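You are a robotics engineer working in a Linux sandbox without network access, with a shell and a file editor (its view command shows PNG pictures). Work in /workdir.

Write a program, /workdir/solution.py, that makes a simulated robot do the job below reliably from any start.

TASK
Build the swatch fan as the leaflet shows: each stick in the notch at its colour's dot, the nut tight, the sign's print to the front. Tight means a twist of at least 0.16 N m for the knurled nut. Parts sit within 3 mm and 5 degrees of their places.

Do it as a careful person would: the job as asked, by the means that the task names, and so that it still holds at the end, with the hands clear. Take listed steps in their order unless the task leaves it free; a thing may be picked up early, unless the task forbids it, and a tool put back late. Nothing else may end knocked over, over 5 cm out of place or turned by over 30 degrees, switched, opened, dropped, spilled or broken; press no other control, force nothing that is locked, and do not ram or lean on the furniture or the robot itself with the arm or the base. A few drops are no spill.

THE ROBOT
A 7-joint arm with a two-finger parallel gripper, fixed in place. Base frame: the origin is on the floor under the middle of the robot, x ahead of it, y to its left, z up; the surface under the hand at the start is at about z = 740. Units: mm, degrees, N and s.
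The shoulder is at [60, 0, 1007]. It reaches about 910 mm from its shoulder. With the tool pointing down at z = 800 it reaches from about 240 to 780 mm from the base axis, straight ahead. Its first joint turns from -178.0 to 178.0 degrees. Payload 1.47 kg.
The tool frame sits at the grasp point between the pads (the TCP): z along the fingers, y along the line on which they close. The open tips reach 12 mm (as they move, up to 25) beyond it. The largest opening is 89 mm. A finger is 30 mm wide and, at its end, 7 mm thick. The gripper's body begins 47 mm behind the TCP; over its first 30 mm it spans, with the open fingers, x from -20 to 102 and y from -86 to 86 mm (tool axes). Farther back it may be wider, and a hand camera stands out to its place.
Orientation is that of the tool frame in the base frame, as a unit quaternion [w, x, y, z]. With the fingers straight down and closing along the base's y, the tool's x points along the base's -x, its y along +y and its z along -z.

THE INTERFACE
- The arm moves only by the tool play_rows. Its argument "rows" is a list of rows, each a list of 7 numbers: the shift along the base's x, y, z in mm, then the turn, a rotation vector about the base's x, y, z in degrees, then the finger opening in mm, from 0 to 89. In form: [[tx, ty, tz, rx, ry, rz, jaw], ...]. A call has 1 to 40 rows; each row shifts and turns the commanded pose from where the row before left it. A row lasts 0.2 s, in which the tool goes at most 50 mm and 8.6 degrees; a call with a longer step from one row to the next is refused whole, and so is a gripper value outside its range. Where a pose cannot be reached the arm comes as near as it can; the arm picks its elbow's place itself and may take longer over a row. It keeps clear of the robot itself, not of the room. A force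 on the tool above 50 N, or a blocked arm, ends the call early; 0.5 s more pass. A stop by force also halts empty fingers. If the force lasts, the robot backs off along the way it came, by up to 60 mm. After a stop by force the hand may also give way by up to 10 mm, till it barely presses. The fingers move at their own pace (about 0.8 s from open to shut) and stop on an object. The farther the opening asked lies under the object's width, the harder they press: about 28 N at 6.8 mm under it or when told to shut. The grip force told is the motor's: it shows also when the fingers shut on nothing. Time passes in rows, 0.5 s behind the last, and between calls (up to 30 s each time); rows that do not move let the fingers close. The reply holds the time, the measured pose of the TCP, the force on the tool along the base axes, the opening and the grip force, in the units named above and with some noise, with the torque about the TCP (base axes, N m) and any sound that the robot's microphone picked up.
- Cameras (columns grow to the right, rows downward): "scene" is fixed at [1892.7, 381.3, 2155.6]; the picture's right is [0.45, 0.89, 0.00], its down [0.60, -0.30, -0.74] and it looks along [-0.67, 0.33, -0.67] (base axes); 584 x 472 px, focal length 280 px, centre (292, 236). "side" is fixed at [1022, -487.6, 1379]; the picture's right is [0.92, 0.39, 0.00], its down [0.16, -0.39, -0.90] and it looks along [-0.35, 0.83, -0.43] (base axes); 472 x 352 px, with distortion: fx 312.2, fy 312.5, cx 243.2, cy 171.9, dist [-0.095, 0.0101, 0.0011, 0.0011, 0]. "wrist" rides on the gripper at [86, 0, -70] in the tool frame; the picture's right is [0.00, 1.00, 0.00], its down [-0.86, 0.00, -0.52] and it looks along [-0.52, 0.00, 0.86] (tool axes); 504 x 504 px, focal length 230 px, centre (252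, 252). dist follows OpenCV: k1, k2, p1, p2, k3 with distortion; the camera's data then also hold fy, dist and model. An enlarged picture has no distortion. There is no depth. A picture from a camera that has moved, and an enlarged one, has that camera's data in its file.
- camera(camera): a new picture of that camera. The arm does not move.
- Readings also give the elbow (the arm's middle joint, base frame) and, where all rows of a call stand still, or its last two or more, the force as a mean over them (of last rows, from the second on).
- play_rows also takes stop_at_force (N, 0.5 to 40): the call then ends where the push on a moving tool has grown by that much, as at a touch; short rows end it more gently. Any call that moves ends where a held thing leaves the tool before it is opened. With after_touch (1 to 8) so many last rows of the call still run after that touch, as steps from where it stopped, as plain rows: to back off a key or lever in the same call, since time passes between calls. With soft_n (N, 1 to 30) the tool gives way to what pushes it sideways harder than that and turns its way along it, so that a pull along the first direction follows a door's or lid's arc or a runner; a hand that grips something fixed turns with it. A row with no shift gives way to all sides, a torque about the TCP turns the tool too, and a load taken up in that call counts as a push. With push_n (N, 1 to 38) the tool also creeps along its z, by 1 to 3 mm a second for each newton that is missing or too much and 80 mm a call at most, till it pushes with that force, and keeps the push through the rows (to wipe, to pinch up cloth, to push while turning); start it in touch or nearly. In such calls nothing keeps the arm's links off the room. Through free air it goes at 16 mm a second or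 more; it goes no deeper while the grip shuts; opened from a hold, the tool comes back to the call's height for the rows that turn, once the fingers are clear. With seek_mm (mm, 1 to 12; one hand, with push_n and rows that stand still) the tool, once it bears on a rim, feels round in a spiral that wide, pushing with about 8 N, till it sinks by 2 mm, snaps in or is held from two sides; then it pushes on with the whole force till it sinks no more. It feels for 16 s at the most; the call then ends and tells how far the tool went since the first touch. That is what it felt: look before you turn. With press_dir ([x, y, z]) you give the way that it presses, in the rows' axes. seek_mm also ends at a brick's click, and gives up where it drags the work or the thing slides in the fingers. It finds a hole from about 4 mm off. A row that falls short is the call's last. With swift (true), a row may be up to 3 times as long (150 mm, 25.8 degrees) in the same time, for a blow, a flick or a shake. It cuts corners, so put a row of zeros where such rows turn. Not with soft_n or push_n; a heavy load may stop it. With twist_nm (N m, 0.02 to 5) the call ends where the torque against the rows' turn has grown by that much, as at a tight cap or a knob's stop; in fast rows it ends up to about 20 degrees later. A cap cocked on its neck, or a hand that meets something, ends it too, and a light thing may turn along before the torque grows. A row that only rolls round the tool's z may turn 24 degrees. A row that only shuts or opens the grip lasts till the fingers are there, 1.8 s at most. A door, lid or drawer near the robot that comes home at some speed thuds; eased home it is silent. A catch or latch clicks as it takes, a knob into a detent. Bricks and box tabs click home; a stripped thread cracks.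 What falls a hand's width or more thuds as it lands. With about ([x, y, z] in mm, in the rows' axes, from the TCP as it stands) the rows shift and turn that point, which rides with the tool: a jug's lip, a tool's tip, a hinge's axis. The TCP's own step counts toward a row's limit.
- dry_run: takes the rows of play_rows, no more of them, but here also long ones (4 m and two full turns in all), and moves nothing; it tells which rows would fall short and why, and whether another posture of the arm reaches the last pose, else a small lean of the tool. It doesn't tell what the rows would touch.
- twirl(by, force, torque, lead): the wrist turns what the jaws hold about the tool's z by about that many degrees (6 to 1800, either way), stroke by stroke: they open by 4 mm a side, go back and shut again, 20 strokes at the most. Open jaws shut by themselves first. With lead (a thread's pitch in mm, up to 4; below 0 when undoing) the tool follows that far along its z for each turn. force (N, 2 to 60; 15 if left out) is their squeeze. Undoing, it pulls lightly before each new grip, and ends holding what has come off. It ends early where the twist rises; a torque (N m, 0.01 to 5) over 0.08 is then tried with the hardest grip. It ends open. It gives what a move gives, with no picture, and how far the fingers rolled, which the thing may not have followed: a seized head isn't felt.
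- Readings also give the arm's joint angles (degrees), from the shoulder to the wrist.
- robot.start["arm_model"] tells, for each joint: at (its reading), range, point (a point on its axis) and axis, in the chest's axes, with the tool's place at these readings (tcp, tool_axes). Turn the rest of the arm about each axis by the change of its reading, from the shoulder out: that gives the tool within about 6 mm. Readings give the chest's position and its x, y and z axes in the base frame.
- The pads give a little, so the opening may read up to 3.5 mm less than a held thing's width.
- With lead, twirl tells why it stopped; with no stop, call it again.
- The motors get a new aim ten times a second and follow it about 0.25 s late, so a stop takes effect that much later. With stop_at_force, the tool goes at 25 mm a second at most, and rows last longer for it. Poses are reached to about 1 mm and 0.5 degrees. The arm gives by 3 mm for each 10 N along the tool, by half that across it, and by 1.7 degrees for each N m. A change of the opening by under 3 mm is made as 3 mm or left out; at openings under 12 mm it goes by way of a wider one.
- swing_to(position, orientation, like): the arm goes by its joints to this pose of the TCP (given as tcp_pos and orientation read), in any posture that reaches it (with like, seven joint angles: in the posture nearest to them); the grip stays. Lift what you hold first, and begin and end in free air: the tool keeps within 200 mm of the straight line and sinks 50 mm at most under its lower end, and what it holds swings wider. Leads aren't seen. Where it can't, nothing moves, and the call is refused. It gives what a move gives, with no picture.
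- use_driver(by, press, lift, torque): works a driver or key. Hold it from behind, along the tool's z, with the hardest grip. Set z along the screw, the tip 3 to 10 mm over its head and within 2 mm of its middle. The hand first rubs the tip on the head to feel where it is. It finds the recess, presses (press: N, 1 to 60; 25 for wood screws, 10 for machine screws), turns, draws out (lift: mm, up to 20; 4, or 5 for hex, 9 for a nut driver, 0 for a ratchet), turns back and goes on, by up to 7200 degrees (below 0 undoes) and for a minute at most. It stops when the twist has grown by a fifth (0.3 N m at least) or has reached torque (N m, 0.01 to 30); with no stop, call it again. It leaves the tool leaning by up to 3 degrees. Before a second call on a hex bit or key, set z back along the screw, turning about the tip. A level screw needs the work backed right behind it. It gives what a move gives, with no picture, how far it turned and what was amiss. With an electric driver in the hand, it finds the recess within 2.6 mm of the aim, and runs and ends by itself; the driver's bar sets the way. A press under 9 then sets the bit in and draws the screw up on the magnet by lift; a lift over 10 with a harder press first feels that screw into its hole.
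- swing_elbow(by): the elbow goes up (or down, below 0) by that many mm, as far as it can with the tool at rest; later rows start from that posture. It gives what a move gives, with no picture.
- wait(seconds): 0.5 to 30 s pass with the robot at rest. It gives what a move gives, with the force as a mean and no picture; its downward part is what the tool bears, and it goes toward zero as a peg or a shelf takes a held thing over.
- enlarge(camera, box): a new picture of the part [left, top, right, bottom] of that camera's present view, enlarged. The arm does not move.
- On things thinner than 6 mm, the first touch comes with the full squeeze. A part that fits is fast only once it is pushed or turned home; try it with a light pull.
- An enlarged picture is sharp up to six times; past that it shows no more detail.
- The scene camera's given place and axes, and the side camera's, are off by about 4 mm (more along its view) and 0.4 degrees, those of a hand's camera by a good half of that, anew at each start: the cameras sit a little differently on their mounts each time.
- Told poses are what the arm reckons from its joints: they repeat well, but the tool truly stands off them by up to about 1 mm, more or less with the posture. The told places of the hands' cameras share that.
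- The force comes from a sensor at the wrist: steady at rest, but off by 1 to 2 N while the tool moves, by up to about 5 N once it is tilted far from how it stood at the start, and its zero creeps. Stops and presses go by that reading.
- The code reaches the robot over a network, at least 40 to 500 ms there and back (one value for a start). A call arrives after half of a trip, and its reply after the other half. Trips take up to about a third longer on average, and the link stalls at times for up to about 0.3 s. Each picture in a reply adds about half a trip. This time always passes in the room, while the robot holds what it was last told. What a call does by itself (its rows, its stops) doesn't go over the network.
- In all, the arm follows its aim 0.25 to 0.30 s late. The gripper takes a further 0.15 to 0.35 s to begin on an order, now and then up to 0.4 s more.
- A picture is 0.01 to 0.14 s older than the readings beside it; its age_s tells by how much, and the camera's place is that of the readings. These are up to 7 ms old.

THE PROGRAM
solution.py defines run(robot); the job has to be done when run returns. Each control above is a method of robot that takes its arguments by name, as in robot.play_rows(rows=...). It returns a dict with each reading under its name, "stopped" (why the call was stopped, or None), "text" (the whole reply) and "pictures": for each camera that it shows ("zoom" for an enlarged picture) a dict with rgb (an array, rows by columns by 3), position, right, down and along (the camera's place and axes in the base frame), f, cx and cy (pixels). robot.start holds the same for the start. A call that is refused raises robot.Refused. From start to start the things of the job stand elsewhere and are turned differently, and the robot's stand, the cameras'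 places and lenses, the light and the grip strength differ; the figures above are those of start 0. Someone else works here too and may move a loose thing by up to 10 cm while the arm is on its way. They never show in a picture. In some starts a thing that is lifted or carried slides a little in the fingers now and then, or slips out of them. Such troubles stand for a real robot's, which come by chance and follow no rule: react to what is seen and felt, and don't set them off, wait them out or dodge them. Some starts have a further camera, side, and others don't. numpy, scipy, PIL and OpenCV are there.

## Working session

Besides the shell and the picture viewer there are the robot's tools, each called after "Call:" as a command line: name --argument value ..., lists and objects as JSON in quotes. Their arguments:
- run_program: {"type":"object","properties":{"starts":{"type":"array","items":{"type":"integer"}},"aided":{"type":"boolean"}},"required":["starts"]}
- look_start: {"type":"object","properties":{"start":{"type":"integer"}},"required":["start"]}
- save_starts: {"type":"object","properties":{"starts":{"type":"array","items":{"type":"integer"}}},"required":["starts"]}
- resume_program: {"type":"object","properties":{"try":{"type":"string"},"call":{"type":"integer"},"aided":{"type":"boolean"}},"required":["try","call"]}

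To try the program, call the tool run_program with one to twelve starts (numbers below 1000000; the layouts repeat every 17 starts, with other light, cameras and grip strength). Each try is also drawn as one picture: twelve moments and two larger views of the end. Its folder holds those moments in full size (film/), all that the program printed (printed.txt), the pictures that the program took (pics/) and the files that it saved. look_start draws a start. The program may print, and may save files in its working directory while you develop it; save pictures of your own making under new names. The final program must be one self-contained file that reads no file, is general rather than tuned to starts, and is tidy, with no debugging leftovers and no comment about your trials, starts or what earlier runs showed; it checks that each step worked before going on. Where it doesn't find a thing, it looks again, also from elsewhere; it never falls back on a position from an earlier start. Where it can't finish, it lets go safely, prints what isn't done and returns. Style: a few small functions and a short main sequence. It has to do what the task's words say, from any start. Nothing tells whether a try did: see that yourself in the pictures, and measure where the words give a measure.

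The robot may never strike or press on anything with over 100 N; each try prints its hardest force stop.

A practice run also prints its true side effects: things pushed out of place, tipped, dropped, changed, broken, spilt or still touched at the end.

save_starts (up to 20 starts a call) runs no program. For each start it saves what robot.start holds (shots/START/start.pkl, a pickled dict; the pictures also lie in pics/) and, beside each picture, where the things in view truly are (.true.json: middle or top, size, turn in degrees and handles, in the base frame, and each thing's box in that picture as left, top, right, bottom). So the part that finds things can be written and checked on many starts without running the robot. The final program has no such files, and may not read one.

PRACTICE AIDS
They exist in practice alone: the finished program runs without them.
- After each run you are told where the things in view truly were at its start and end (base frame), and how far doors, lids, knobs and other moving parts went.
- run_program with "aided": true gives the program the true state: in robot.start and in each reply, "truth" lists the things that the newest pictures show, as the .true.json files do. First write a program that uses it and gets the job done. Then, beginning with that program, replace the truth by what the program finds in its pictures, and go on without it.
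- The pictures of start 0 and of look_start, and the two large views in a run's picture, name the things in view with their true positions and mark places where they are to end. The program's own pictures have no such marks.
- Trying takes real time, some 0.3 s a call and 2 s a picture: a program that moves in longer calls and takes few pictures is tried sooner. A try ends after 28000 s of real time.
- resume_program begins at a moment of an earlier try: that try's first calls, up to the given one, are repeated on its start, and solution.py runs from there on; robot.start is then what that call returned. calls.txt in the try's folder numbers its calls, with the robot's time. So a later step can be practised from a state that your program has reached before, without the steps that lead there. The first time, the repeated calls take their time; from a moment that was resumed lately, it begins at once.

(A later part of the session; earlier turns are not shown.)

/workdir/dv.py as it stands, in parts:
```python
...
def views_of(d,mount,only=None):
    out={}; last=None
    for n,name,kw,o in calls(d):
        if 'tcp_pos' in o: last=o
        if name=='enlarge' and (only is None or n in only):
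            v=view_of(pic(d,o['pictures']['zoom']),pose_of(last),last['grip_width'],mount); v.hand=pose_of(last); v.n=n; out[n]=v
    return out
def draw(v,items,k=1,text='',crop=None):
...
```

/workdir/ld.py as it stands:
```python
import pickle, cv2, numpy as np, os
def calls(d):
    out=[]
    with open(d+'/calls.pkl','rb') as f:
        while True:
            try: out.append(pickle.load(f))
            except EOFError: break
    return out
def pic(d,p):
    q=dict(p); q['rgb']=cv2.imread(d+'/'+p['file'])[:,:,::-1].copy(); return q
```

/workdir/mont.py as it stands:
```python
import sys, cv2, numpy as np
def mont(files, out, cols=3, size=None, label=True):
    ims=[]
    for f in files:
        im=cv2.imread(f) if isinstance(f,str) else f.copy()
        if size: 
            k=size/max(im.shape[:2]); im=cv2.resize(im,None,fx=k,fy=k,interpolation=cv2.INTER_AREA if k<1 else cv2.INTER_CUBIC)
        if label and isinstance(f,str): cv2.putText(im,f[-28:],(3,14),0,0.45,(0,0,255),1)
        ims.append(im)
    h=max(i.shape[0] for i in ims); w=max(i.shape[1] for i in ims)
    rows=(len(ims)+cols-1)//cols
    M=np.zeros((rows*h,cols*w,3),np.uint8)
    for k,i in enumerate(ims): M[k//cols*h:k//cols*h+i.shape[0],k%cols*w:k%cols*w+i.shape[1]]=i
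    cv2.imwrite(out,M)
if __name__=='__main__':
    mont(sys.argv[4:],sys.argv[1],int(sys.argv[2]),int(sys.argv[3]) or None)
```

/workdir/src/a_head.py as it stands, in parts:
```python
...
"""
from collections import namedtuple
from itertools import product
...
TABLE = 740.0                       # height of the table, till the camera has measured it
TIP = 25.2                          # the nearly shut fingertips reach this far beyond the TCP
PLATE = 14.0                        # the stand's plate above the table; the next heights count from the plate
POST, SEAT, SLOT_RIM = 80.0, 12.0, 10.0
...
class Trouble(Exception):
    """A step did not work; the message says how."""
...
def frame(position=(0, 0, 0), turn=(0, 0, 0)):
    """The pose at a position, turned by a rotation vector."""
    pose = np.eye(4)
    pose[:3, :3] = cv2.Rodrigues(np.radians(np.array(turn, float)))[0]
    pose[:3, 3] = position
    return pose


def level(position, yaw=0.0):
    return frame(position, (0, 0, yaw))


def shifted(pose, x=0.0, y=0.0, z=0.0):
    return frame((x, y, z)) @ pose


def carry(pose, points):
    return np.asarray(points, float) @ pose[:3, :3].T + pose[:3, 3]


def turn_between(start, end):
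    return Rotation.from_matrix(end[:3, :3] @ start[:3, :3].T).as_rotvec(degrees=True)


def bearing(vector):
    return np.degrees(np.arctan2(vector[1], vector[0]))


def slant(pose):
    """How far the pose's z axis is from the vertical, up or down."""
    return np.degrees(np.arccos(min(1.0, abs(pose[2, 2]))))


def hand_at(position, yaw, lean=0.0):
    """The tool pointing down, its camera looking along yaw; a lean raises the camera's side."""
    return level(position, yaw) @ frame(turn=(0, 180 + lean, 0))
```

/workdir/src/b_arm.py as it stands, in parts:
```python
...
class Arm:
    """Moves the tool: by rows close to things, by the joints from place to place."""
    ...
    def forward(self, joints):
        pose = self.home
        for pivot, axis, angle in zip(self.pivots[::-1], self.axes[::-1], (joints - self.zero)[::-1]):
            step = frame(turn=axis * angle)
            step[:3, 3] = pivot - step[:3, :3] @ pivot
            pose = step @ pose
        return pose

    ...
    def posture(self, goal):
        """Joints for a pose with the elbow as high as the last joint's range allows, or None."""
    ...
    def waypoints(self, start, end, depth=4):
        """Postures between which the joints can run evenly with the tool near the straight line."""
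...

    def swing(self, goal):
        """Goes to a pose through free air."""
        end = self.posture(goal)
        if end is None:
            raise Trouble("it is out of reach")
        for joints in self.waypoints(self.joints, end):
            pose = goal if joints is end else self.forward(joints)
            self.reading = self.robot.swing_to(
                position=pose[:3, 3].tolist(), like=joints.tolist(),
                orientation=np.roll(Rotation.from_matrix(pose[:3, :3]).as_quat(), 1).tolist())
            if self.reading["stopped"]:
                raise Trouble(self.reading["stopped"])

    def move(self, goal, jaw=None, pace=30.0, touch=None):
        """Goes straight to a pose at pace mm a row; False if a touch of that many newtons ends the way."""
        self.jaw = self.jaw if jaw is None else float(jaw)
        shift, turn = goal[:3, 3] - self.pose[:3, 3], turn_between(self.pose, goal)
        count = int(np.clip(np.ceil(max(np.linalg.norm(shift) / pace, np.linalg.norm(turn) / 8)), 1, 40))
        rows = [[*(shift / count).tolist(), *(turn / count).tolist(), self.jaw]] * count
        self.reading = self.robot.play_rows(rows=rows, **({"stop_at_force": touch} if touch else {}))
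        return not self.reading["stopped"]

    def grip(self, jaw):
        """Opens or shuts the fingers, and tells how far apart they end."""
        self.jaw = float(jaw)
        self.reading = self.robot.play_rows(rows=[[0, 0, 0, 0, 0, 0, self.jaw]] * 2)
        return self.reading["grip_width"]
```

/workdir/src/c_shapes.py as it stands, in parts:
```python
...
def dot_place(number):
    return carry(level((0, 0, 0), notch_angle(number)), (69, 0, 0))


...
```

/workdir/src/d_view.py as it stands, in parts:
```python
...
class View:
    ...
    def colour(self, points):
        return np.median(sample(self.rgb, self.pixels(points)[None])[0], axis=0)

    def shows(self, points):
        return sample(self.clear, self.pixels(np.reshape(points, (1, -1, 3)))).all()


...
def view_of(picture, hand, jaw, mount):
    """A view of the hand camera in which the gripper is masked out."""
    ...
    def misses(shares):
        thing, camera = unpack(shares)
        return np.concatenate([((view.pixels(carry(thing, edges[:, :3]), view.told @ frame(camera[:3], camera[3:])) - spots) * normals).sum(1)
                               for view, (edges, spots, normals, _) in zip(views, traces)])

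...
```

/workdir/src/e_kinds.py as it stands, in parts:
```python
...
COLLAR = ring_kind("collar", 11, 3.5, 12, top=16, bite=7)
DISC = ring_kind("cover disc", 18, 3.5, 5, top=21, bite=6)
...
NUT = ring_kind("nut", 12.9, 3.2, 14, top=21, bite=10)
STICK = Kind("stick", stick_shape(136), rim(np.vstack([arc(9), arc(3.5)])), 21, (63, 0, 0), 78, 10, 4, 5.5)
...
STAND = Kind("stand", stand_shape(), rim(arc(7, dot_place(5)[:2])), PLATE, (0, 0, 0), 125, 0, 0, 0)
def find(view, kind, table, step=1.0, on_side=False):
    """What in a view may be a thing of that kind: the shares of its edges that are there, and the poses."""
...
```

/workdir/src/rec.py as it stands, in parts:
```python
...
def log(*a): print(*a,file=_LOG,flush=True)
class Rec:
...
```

```bash
cd /workdir && python3 - <<'E'
p='/workdir/src/b_arm.py'; s=open(p).read()
a=s.index('    def swing(self, goal):'); b=s.index('    def grip(self, jaw):')
s=s[:a]+'''    def swing(self, goal):
        """Goes to a pose through free air; high above the table the arm may pick its own way."""
        end = self.posture(goal)
        if end is None:
            raise Trouble("it is out of reach")
        high = min(goal[2, 3], self.pose[2, 3]) > TABLE + 240
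        for joints in [end] if high else self.waypoints(self.joints, end):
            pose = goal if joints is end else self.forward(joints)
            try:
                self.reading = self.robot.swing_to(
                    position=pose[:3, 3].tolist(), like=joints.tolist(),
                    orientation=np.roll(Rotation.from_matrix(pose[:3, :3]).as_quat(), 1).tolist())
            except self.robot.Refused:
                self.move(pose)
            if self.reading["stopped"]:
                raise Trouble(self.reading["stopped"])
        if np.linalg.norm(self.pose[:3, 3] - goal[:3, 3]) > 5 or np.linalg.norm(turn_between(self.pose, goal)) > 3:
            raise Trouble("the arm did not get there")

    def move(self, goal, jaw=None, pace=30.0, touch=None):
        """Goes straight to a pose at pace mm a row; False if a touch of that many newtons ends the way."""
        self.jaw = self.jaw if jaw is None else float(jaw)
        shift, turn = goal[:3, 3] - self.pose[:3, 3], turn_between(self.pose, goal)
        count = int(np.clip(np.ceil(max(np.linalg.norm(shift) / pace, np.linalg.norm(turn) / 8)), 1, 40))
        rows = [[*(shift / count).tolist(), *(turn / count).tolist(), self.jaw]] * count
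        self.reading = self.robot.play_rows(rows=rows, **({"stop_at_force": touch} if touch else {}))
        return not self.reading["stopped"]

    def rise(self, z, **options):
        if z > self.pose[2, 3] + 1:
            self.move(shifted(self.pose, z=z - self.pose[2, 3]), **options)

'''+s[b:]
open(p,'w').write(s)
E
cat >> src/e_kinds.py <<'E'
def tint(view, pose, spots, white):
    """The colour at some spots of a thing, as logarithms of its share of the white at others."""
    return np.log((view.colour(carry(pose, spots)) + 10) / (view.colour(carry(pose, white)) + 10))


def dot_tint(views, stand, number):
    dot = dot_place(number)
    spots, white = dot + list(product((-3, 0, 3), (-3, 0, 3), (0,))), np.outer((0.8, 0.82, 0.84), dot)
    seen = [tint(view, stand, spots, white) for view in views if view.shows(carry(stand, spots))]
    if not seen:
        raise Trouble("a dot of the stand is hidden")
    return np.median(seen, axis=0)


def notch_for(view, stick, tints):
    """The number of the dot that has a stick's colour, or None where that is not to be seen."""
    band, white = list(product(range(62, 98, 3), (-1.5, 1.5), (0,))), list(product(range(6, 22, 2), (-2, 2), (0,)))
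    if not view.shows(carry(stick, band + white)):
        return None
    gaps = tints - tint(view, stick, band, white)
    return int(np.linalg.norm(gaps - 0.5 * gaps.mean(1, keepdims=True), axis=1).argmin())


E
cat > src/f_bench.py <<'E'
# ------------------------------------------------------------------ looking

Sighting = namedtuple("Sighting", "share pose view notch")


class Bench:
    """The arm, its camera, and what that has seen on the table."""

    def __init__(self, robot):
        self.robot, self.arm = robot, Arm(robot)
        self.mount, self.table, self.stand, self.tints = np.zeros(6), TABLE, None, None
        self.lens = robot.start["pictures"]["wrist"]
        self.camera = np.linalg.inv(self.arm.pose) @ view_of(self.lens, self.arm.pose, 89, self.mount).told
        self.overviews, self.read, self.sightings = [], defaultdict(int), defaultdict(list)
        self.misses, self.sweeps, self.free_places = defaultdict(list), 0, []

    @property
    def travel(self):
        """The TCP's height at which the fingers, and what they hold, pass over the post."""
        return self.table + PLATE + POST + TIP + 16

    def picture(self, middle, side):
        """An enlarged square of the hand camera's view."""
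        whole = np.array(self.lens["rgb"].shape[1::-1])
        side = np.clip(side, whole.min() / 6, whole.min())
        corner = np.clip(middle - side / 2, 0, whole - side)
        reply = self.robot.enlarge(camera="wrist", box=[int(edge) for edge in (*corner, *(corner.astype(int) + int(side)))])
        return view_of(reply["pictures"]["zoom"], self.arm.pose, max(self.arm.reading["grip_width"], 0), self.mount)

    def look(self, place, size):
        """A picture of what lies within size mm of a place."""
        ring = place + np.c_[arc(size, count=12)[:, :2], np.zeros(12)]
        local = carry(np.linalg.inv(self.arm.pose @ self.camera), ring)
        pixels = local[:, :2] / np.maximum(local[:, 2:], 1) * self.lens["f"] + (self.lens["cx"], self.lens["cy"])
        pixels = np.clip(pixels, 0, self.lens["rgb"].shape[1::-1])
        return self.picture((pixels.min(0) + pixels.max(0)) / 2, np.ptp(pixels, axis=0).max())

    def sweep(self):
        """Takes pictures of all the table within reach, from other places each time."""
        self.arm.rise(self.table + 300, jaw=0)
        self.arm.grip(0)
        side, leans = 0.6 * self.lens["rgb"].shape[1], (-3, 31)
        for heading in ((-40, 0, 40, 80), (100, 60, 20, -20, -60), (-50, -10, 30, 70))[self.sweeps % 3]:
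            place = carry(level(self.arm.shoulder, heading), (430 - 40 * (self.sweeps % 3), 0, 0))
            for lean in leans:
                self.arm.swing(hand_at((*place[:2], self.table + 300), heading + 180, lean))
                self.overviews += [self.picture(np.array([column, 0]), side) for column in (0, 2 * side)]
            leans = leans[::-1]
        self.sweeps += 1

    def look_over(self, place):
        """Takes a picture of the surroundings of a place from high up."""
        self.arm.rise(self.travel + 40)
        self.arm.grip(0)
        outward = place[:2] - self.arm.shoulder[:2]
        spot = self.arm.shoulder[:2] + outward * np.clip(1 - 80 / np.linalg.norm(outward), 0, 560 / np.linalg.norm(outward))
        self.arm.swing(hand_at((*spot, self.table + 250), bearing(outward) + 180, 10))
        self.overviews.append(self.look(place, 190))

    def spot(self, view, kind, on_side=False, step=1.0):
        """The things of a kind that lie loose in a view, best first."""
        found = [Sighting(share, pose, view, notch_for(view, pose, self.tints) if kind is STICK else None)
                 for share, pose in find(view, kind, self.table, step, on_side)
                 if share > 0.4 and -4 < pose[2, 3] - self.table - kind.height < 45]
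        return sorted(found, key=lambda sighting: -sighting.share)

    def likeliest(self, kind, notch=None):
        """The best sighting of a thing in the overviews that no closer look has ruled out."""
        def worth(sighting):
            middle = carry(sighting.pose, kind.middle)
            missed = sum(np.linalg.norm((middle - place)[:2]) < 15 for place in self.misses[kind.name])
            return sighting.share - 0.15 * missed - 0.1 * (slant(sighting.pose) > 45)

        for on_side in (False, True)[:1 + (kind in (COLLAR, NUT))]:
            for view in self.overviews[self.read[kind.name, on_side]:]:
                self.sightings[kind.name] += self.spot(view, kind, on_side)
            self.read[kind.name, on_side] = len(self.overviews)
            options = [sighting for sighting in self.sightings[kind.name] if sighting.notch == notch]
            best = max(options, key=worth, default=None)
            if best and worth(best) > 0.75:
                break
        return best if best and worth(best) > 0.5 else None

    def forget(self, kind, pose):
        """Drops the sightings of a kind at a place."""
        middle = carry(pose, kind.middle)
        self.sightings[kind.name] = [sighting for sighting in self.sightings[kind.name]
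                                     if np.linalg.norm((carry(sighting.pose, kind.middle) - middle)[:2]) > 20]


E
sed -i 's/^from collections import namedtuple/from collections import defaultdict, namedtuple/' src/a_head.py
cat > src/g_stand.py <<'E'
# ------------------------------------------------------------------ the stand

def over_post(bench, yaw, height=0.0):
    return hand_at((*bench.stand[:2, 3], bench.travel + height), yaw)


def find_stand(bench):
    """Finds the stand in the overviews, and makes sure of it from close above."""
    for _ in range(5):
        sighting = bench.likeliest(STAND)
        if sighting is None:
            bench.sweep()
            continue
        bench.stand = sighting.pose
        bench.arm.swing(over_post(bench, bearing(bench.stand[:3, 3] - bench.arm.shoulder) + 180, 70))
        found = bench.spot(bench.look(bench.stand[:3, 3], 150), STAND)
        log('stand', sighting.share, [f.share for f in found[:3]])  #DEV
        if found and found[0].share > 0.55:
            bench.stand = level(found[0].pose[:3, 3], bearing(found[0].pose[:3, 0]))
            return
        bench.forget(STAND, sighting.pose)
        bench.look_over(sighting.pose[:3, 3])
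    raise Trouble("the stand is not to be found")


def measure_stand(bench):
    """Looks at the stand from four sides and feels for its post's top, which also sets the camera's mount right."""
    arm, views = bench.arm, []
    outward = bearing(bench.stand[:3, 3] - arm.shoulder)
    for roll, height in ((-135, 50), (-45, 15), (45, 50), (135, 15)):
        arm.swing(over_post(bench, outward + 180 + roll, height))
        views.append(bench.look(bench.stand[:3, 3], 105))
    mount_slack = (3, 3, 3, 0.3, 0.3, 0.3)
    bench.stand, share = fit(views, STAND.shape, bench.stand, (4, 4, 2, 0, 0, 2), 3.0, mount_slack)
    log('calib', share, bench.stand[:3, 3], bearing(bench.stand[:3, 0]), bench.mount)  #DEV
    if share < 0.5:
        raise Trouble("the stand does not stay where it was seen")
    press = hand_at(carry(bench.stand, (0, 0, POST + TIP)), bearing(arm.pose[:3, 1]) - 90) @ frame((0, 4.5, 0))
    arm.move(shifted(press, z=8), pace=5, touch=3)
    if arm.move(shifted(press, z=-8), pace=0.6, touch=2.5):
        raise Trouble("the fingers do not feel the post")
    bench.stand[2, 3] = arm.pose[2, 3] - TIP - POST
    bench.table = bench.stand[2, 3] - PLATE
    arm.rise(bench.travel)
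    bench.stand, share = fit(views, STAND.shape, bench.stand, (4, 4, 0, 0, 0, 2), 2.0, mount_slack)
    bench.tints = np.array([dot_tint(views, bench.stand, number) for number in range(12)])
    log('calib', share, bench.stand[:3, 3], bearing(bench.stand[:3, 0]), bench.mount, [(fit([v], STAND.shape, bench.stand, (2, 2, 1, 0, 0, 1), 1.0)[0] - bench.stand)[:3, 3].round(2).tolist() for v in views])  #DEV


E
cat > build.sh <<'E'
#!/bin/sh
# usage: build.sh main.py  (dev build with the recorder) | build.sh final
cd /workdir
if [ "$1" = final ]; then cat src/[a-y]_*.py src/z_main.py | grep -v '#DEV' > solution.py
else cat src/[a-y]_*.py src/rec.py $1 > solution.py; fi
python3 -m py_compile solution.py && wc -l solution.py
E
chmod +x build.sh; mkdir -p mains
cat > mains/survey.py <<'E'
def run(robot):
    np.set_printoptions(precision=2,suppress=True,linewidth=170)
    robot=Rec(robot); bench=Bench(robot)
    find_stand(bench); measure_stand(bench)
    for kind in (COLLAR,DISC,NUT):
        s=bench.likeliest(kind); log(kind.name, s and (s.share,s.pose[:3,3],slant(s.pose)))
        if s and kind is COLLAR:
            for yaw in (0,90,180,270):
                h=hand_at((*s.pose[:2,3],bench.travel),yaw)
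                if bench.arm.posture(h) is not None and np.cos(np.radians(yaw-bearing(s.pose[:3,3])))>-0.75:
                    bench.arm.swing(h); bench.arm.grip(36); bench.look(s.pose[:3,3],35)
    for k in range(12):
        s=bench.likeliest(STICK,k); log('stick',k, s and (s.share,s.pose[:3,3]))
E
./build.sh mains/survey.py
```

```text
676 solution.py
```

Call:
run_program --starts '[3,7,15,16]' --aided true

```text
start 3: the program ran to its end; ended at 105 s after 55 calls; force stops 0; side effects: none; picture: runs/010_start3/film.png
truly, at the start (base frame, mm): swatch fan stand middle [429.0, 327.0, 787.0], turned -50.0 degrees; white swatch stick middle [620.0, 190.0, 760.0], turned -49.0 degrees; beige swatch stick middle [228.0, 554.0, 760.0], turned -44.0 degrees; yellow swatch stick middle [709.0, 89.0, 760.0], turned -49.0 degrees; orange swatch stick middle [292.0, 491.0, 760.0], turned -44.0 degrees; red swatch stick middle [679.0, 123.0, 760.0], turned -49.0 degrees; pink swatch stick middle [163.0, 617.0, 760.0], turned -44.0 degrees; purple swatch stick middle [325.0, 460.0, 760.0], turned -44.0 degrees; blue swatch stick middle [739.0, 55.0, 760.0], turned -49.0 degrees; teal swatch stick middle [195.0, 585.0, 760.0], turned -44.0 degrees; green swatch stick middle [590.0, 224.0, 760.0], turned -49.0 degrees; brown swatch stick middle [260.0, 523.0, 760.0], turned -44.0 degrees; black swatch stick middle [650.0, 156.0, 760.0], turned -49.0 degrees; cover disc middle [168.0, 460.0, 759.0], turned -44.0 degrees; steel washer middle [225.0, 404.0, 761.0], turned -44.0 degrees; shade sign middle [609.0, 37.0, 765.0], turned -49.0 degrees
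truly, at the end (base frame, mm): swatch fan stand middle [429.0, 327.0, 787.0], turned -50.0 degrees; spacer collar middle [52.0, 557.0, 750.0], turned 47.0 degrees; white swatch stick middle [620.0, 190.0, 760.0], turned -49.0 degrees; beige swatch stick middle [228.0, 554.0, 760.0], turned -44.0 degrees; yellow swatch stick middle [709.0, 89.0, 760.0], turned -49.0 degrees; orange swatch stick middle [292.0, 491.0, 760.0], turned -44.0 degrees; red swatch stick middle [679.0, 123.0, 760.0], turned -49.0 degrees; pink swatch stick middle [163.0, 617.0, 760.0], turned -44.0 degrees; purple swatch stick middle [325.0, 460.0, 760.0], turned -44.0 degrees; blue swatch stick middle [739.0, 55.0, 760.0], turned -49.0 degrees; teal swatch stick middle [195.0, 585.0, 760.0], turned -44.0 degrees; green swatch stick middle [590.0, 224.0, 760.0], turned -49.0 degrees; brown swatch stick middle [260.0, 523.0, 760.0], turned -44.0 degrees; black swatch stick middle [650.0, 156.0, 760.0], turned -49.0 degrees; cover disc middle [168.0, 460.0, 759.0], turned -44.0 degrees; shade sign middle [609.0, 37.0, 765.0], turned -49.0 degrees

start 7: the program crashed; ended at 61 s after 37 calls; force stops 0; side effects: none; picture: runs/010_start7/film.png
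truly, at the start (base frame, mm): swatch fan stand middle [475.0, -28.0, 787.0], turned -13.0 degrees; spacer collar middle [348.0, 207.0, 751.0], turned 23.0 degrees; white swatch stick middle [492.0, -262.0, 760.0], turned -94.0 degrees; beige swatch stick middle [492.0, 286.0, 760.0], turned -86.0 degrees; yellow swatch stick middle [484.0, -396.0, 760.0], turned -94.0 degrees; orange swatch stick middle [498.0, 196.0, 760.0], turned -86.0 degrees; red swatch stick middle [486.0, -352.0, 760.0], turned -94.0 degrees; pink swatch stick middle [487.0, 376.0, 760.0], turned -86.0 degrees; purple swatch stick middle [500.0, 151.0, 760.0], turned -86.0 degrees; blue swatch stick middle [481.0, -441.0, 760.0], turned -94.0 degrees; teal swatch stick middle [489.0, 331.0, 760.0], turned -86.0 degrees; green swatch stick middle [495.0, -217.0, 760.0], turned -94.0 degrees; brown swatch stick middle [495.0, 241.0, 760.0], turned -86.0 degrees; black swatch stick middle [489.0, -307.0, 760.0], turned -94.0 degrees; cover disc middle [384.0, 257.0, 759.0], turned -86.0 degrees; steel washer middle [389.0, 177.0, 761.0], turned -86.0 degrees
truly, at the end (base frame, mm): swatch fan stand middle [475.0, -28.0, 787.0], turned -13.0 degrees; spacer collar middle [348.0, 207.0, 751.0], turned 23.0 degrees; white swatch stick middle [492.0, -262.0, 760.0], turned -94.0 degrees; beige swatch stick middle [492.0, 286.0, 760.0], turned -86.0 degrees; yellow swatch stick middle [484.0, -396.0, 760.0], turned -94.0 degrees; orange swatch stick middle [498.0, 196.0, 760.0], turned -86.0 degrees; red swatch stick middle [486.0, -352.0, 760.0], turned -94.0 degrees; pink swatch stick middle [487.0, 376.0, 760.0], turned -86.0 degrees; purple swatch stick middle [500.0, 151.0, 760.0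], turned -86.0 degrees; blue swatch stick middle [481.0, -441.0, 760.0], turned -94.0 degrees; teal swatch stick middle [489.0, 331.0, 760.0], turned -86.0 degrees; green swatch stick middle [495.0, -217.0, 760.0], turned -94.0 degrees; brown swatch stick middle [495.0, 241.0, 760.0], turned -86.0 degrees; black swatch stick middle [489.0, -307.0, 760.0], turned -94.0 degrees; cover disc middle [384.0, 257.0, 759.0], turned -86.0 degrees; shade sign middle [376.0, -362.0, 765.0], turned -94.0 degrees
Traceback (most recent call last):
  File "solution.py", line 667, in run
    find_stand(bench); measure_stand(bench)
                       ~~~~~~~~~~~~~^^^^^^^
  File "solution.py", line 625, in measure_stand
    raise Trouble("the stand does not stay where it was seen")
<run_path>.Trouble: the stand does not stay where it was seen

start 15: the program ran to its end; ended at 77 s after 52 calls; force stops 0; side effects: none; picture: runs/010_start15/film.png
truly, at the start (base frame, mm): swatch fan stand middle [499.0, 258.0, 787.0], turned -150.0 degrees; spacer collar middle [264.0, 303.0, 746.0], turned 112.0 degrees; white swatch stick middle [664.0, 86.0, 760.0], turned -38.0 degrees; beige swatch stick middle [300.0, 509.0, 760.0], turned -41.0 degrees; yellow swatch stick middle [771.0, 3.0, 760.0], turned -38.0 degrees; orange swatch stick middle [368.0, 450.0, 760.0], turned -41.0 degrees; red swatch stick middle [735.0, 31.0, 760.0], turned -38.0 degrees; pink swatch stick middle [232.0, 568.0, 760.0], turned -41.0 degrees; purple swatch stick middle [402.0, 420.0, 760.0], turned -41.0 degrees; blue swatch stick middle [807.0, -24.0, 760.0], turned -38.0 degrees; teal swatch stick middle [266.0, 538.0, 760.0], turned -41.0 degrees; green swatch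 stick middle [628.0, 113.0, 760.0], turned -38.0 degrees; brown swatch stick middle [334.0, 479.0, 760.0], turned -41.0 degrees; black swatch stick middle [700.0, 58.0, 760.0], turned -38.0 degrees; shade sign middle [682.0, -67.0, 765.0], turned -38.0 degrees; knurled nut middle [591.0, 3.0, 755.0], turned -38.0 degrees
truly, at the end (base frame, mm): swatch fan stand middle [499.0, 258.0, 787.0], turned -150.0 degrees; spacer collar middle [264.0, 303.0, 746.0], turned 112.0 degrees; white swatch stick middle [664.0, 86.0, 760.0], turned -38.0 degrees; beige swatch stick middle [300.0, 509.0, 760.0], turned -41.0 degrees; yellow swatch stick middle [771.0, 3.0, 760.0], turned -38.0 degrees; orange swatch stick middle [368.0, 450.0, 760.0], turned -41.0 degrees; red swatch stick middle [735.0, 31.0, 760.0], turned -38.0 degrees; pink swatch stick middle [232.0, 568.0, 760.0], turned -41.0 degrees; purple swatch stick middle [402.0, 420.0, 760.0], turned -41.0 degrees; blue swatch stick middle [807.0, -24.0, 760.0], turned -38.0 degrees; teal swatch stick middle [266.0, 538.0, 760.0], turned -41.0 degrees; green swatch stick middle [628.0, 113.0, 760.0], turned -38.0 degrees; brown swatch stick middle [334.0, 479.0, 760.0], turned -41.0 degrees; black swatch stick middle [700.0, 58.0, 760.0], turned -38.0 degrees; cover disc middle [245.0, 411.0, 759.0], turned -41.0 degrees; steel washer middle [305.0, 359.0, 761.0], turned -41.0 degrees

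start 16: the program crashed; ended at 66 s after 37 calls; force stops 0; side effects: none; picture: runs/010_start16/film.png
truly, at the start (base frame, mm): swatch fan stand middle [536.0, 302.0, 787.0], turned 144.0 degrees; spacer collar middle [143.0, 516.0, 754.0], turned -62.0 degrees; white swatch stick middle [722.0, 145.0, 760.0], turned -43.0 degrees; beige swatch stick middle [297.0, 551.0, 760.0], turned -39.0 degrees; yellow swatch stick middle [821.0, 53.0, 760.0], turned -43.0 degrees; orange swatch stick middle [368.0, 495.0, 760.0], turned -39.0 degrees; red swatch stick middle [788.0, 83.0, 760.0], turned -43.0 degrees; pink swatch stick middle [227.0, 607.0, 760.0], turned -39.0 degrees; purple swatch stick middle [403.0, 467.0, 760.0], turned -39.0 degrees; blue swatch stick middle [853.0, 22.0, 760.0], turned -43.0 degrees; teal swatch stick middle [262.0, 579.0, 760.0], turned -39.0 degrees; green swatch stick middle [689.0, 175.0, 760.0], turned -43.0 degrees; brown swatch stick middle [332.0, 523.0, 760.0], turned -39.0 degrees; black swatch stick middle [755.0, 114.0, 760.0], turned -43.0 degrees; cover disc middle [246.0, 451.0, 759.0], turned -39.0 degrees; steel washer middle [309.0, 401.0, 761.0], turned -39.0 degrees
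truly, at the end (base frame, mm): swatch fan stand middle [536.0, 302.0, 787.0], turned 144.0 degrees; spacer collar middle [143.0, 516.0, 754.0], turned -62.0 degrees; white swatch stick middle [722.0, 145.0, 760.0], turned -43.0 degrees; beige swatch stick middle [297.0, 551.0, 760.0], turned -39.0 degrees; yellow swatch stick middle [821.0, 53.0, 760.0], turned -43.0 degrees; orange swatch stick middle [368.0, 495.0, 760.0], turned -39.0 degrees; red swatch stick middle [788.0, 83.0, 760.0], turned -43.0 degrees; pink swatch stick middle [227.0, 607.0, 760.0], turned -39.0 degrees; purple swatch stick middle [403.0, 467.0, 760.0], turned -39.0 degrees; blue swatch stick middle [853.0, 22.0, 760.0], turned -43.0 degrees; teal swatch stick middle [262.0, 579.0, 760.0], turned -39.0 degrees; green swatch stick middle [689.0, 175.0, 760.0], turned -43.0 degrees; brown swatch stick middle [332.0, 523.0, 760.0], turned -39.0 degrees; black swatch stick middle [755.0, 114.0, 760.0], turned -43.0 degrees; cover disc middle [246.0, 451.0, 759.0], turned -39.0 degrees; steel washer middle [309.0, 401.0, 761.0], turned -39.0 degrees
Traceback (most recent call last):
  File "solution.py", line 667, in run
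    find_stand(bench); measure_stand(bench)
                       ~~~~~~~~~~~~~^^^^^^^
  File "solution.py", line 625, in measure_stand
    raise Trouble("the stand does not stay where it was seen")
<run_path>.Trouble: the stand does not stay where it was seen
```

```bash
cd /workdir && for s in 3 7 15 16; do echo == $s; grep -v '^#' runs/010_start$s/log.txt | grep -v ^stick | cut -c1-300; grep ^stick runs/010_start$s/log.txt | sed 's/.*(np.float64(\(....\).*/\1/' | tr '\n' ' '; grep -E 'REFUSED|stopped|stop_at' runs/010_start$s/log.txt | cut -c1-330; done; cat > t7.py <<'E'
from dv import *
ims=[]
for s in (7,16):
    vs=views_of(f'runs/010_start{s}',np.zeros(6)); ks=sorted(vs)[-5:]
    for k in ks[:3]:
        r=sorted(find(vs[k],STAND,740),key=lambda x:-x[0]); print(s,k,[(round(a,2),p[:3,3].round(1),round(bearing(p[:3,0]),1)) for a,p in r[:2]])
        ims.append(draw(vs[k],[(STAND.shape,r[0][1])] if r else [],1.25,str(k)))
mont(ims,'v/a.png',3,None,False)
E
python3 t7.py
```

```text
== 3
stand 0.9677251299532822 [np.float64(0.8070815839335787), np.float64(0.4834242196490273), np.float64(0.4615193492560631)]
calib 0.7487958611155145 [418.13 318.32 754.29] -49.49019506049022 [ 1.43 -0.35  0.34 -0.02 -0.1  -0.05]
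calib 0.7464094218873065 [418.13 318.31 753.7 ] -49.51075570786695 [ 1.53 -0.63  0.84 -0.02 -0.13 -0.04] [[-0.03, -0.08, 0.15], [0.08, 0.14, -0.02], [-0.04, -0.19, -0.3], [-0.37, -0.08, 0.62]]
collar (np.float64(0.7380185939182737), array([ 55.18, 553.04, 752.35]), np.float64(89.99769931055562))
cover disc (np.float64(0.9889888681808157), array([166.2 , 460.65, 764.13]), np.float64(0.12516351064567313))
nut (np.float64(0.898328421334478), array([512.71, 118.6 , 762.65]), np.float64(0.1122307017086292))
0.83 0.95 0.92 0.95 0.87 0.91 0.81 0.86 0.96 0.78 0.85 0.81 #37 64.1s/71 play_rows {'rows': (5, [1.2, 3.6, -22.4, 0.2, -0.1, 0.0], 0.0), 'stop_at_force': 3} [417.8, 322.6, 867.2] [40, 9, 1, 123, 0, 47, -134] F [0.1, 0.1, 0.0] w 0.0 22.5 
#38 68.8s/75 play_rows {'rows': (27, [0.6, 0.2, -15.7, -0.1, 0.3, 0.1], 0.0), 'stop_at_force': 2.5} [418.2, 322.4, 858.9] [40, 10, 1, 123, 0, 46, -134] F [-0.4, -0.4, 2.0] w 0.0 22.2 stopped in row 20: the force on the tool changed by as much as was asked; the commanded pose now lies on the row's line, as far along as the tool g
== 7
stand 0.8600643833466457 [np.float64(0.7278657280295164), np.float64(0.4937363371095849), np.float64(0.46080406715409766)]
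calib 0.39586555297955295 [468.56 -38.46 753.62] -12.692160249133018 [ 0.99 -0.05 -0.1  -0.28  0.15  0.07]
== 15
stand 0.9344000335412717 [np.float64(0.8394188330940562), np.float64(0.5867069225694566), np.float64(0.5468891089945537)]
calib 0.6595896804053591 [491.96 269.25 755.62] -150.26331029921658 [-1.95  0.77  0.82 -0.21  0.08  0.09]
calib 0.7196223132888343 [491.78 269.35 753.4 ] -150.31374459986742 [-2.5  -0.67  3.11 -0.31  0.19  0.17] [[0.34, 0.33, -0.34], [-0.09, -0.02, -0.21], [-0.07, 0.12, 0.62], [0.04, 0.07, 0.24]]
collar (np.float64(0.9306937296545321), array([267.5 , 302.83, 756.25]), np.float64(0.3734364929956721))
cover disc (np.float64(0.9605279833058286), array([247.75, 408.55, 761.13]), np.float64(0.41062700287795106))
nut (np.float64(0.9074345693869835), array([590.9 ,   2.36, 763.95]), np.float64(0.05809850401004089))
0.91 0.76 0.72 0.79 0.72 0.92 0.85 0.64 0.92 0.94 0.76 0.83 #38 50.0s/60 play_rows {'rows': (5, [-1.6, 4.3, -21.7, 0.2, -0.1, 0.0], 0.0), 'stop_at_force': 3} [493.7, 274.1, 868.2] [31, 14, 1, 115, 0, 49, -134] F [0.0, 0.2, 0.1] w 0.0 21.0 
#39 54.8s/64 play_rows {'rows': (26, [-0.7, -0.5, -15.4, -0.2, 0.0, 0.0], 0.0), 'stop_at_force': 2.5} [493.3, 274.0, 858.6] [31, 15, 1, 116, 0, 48, -134] F [-0.2, -0.3, 1.4] w 0.0 22.2 stopped in row 21: the force on the tool changed by as much as was asked; the commanded pose now lies on the row's line, as far along as the tool
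== 16
stand 0.8822085155192565 [np.float64(0.7722991252628235), np.float64(0.5765720970203919), np.float64(0.5744759963586122)]
calib 0.33743495974097215 [542.26 312.38 753.95] 143.4768020299489 [ 1.5  -0.04 -0.09  0.14 -0.05 -0.05]
7 29 [(np.float64(0.73), array([468.5, -38.9, 753.5]), np.float64(-12.6)), (np.float64(0.49), array([468. , -39.3, 752.7]), np.float64(-26.9))]
7 31 [(np.float64(0.81), array([473.9, -41.6, 753.2]), np.float64(-12.7)), (np.float64(0.53), array([473.8, -41.4, 752.8]), np.float64(1.5))]
7 33 [(np.float64(0.76), array([470.3, -38.2, 753.1]), np.float64(-12.6)), (np.float64(0.47), array([470.7, -39. , 754.2]), np.float64(1.7))]
16 29 [(np.float64(0.77), array([541.6, 315.1, 754. ]), np.float64(143.4)), (np.float64(0.58), array([541.1, 314.6, 753.1]), np.float64(158.0))]
16 31 [(np.float64(0.73), array([548.9, 313.8, 753.6]), np.float64(143.4)), (np.float64(0.48), array([548.9, 313.8, 753.5]), np.float64(158.0))]
16 33 [(np.float64(0.83), array([543.9, 317.1, 753.9]), np.float64(143.4)), (np.float64(0.49), array([543.8, 317.1, 754.4]), np.float64(158.0))]
```

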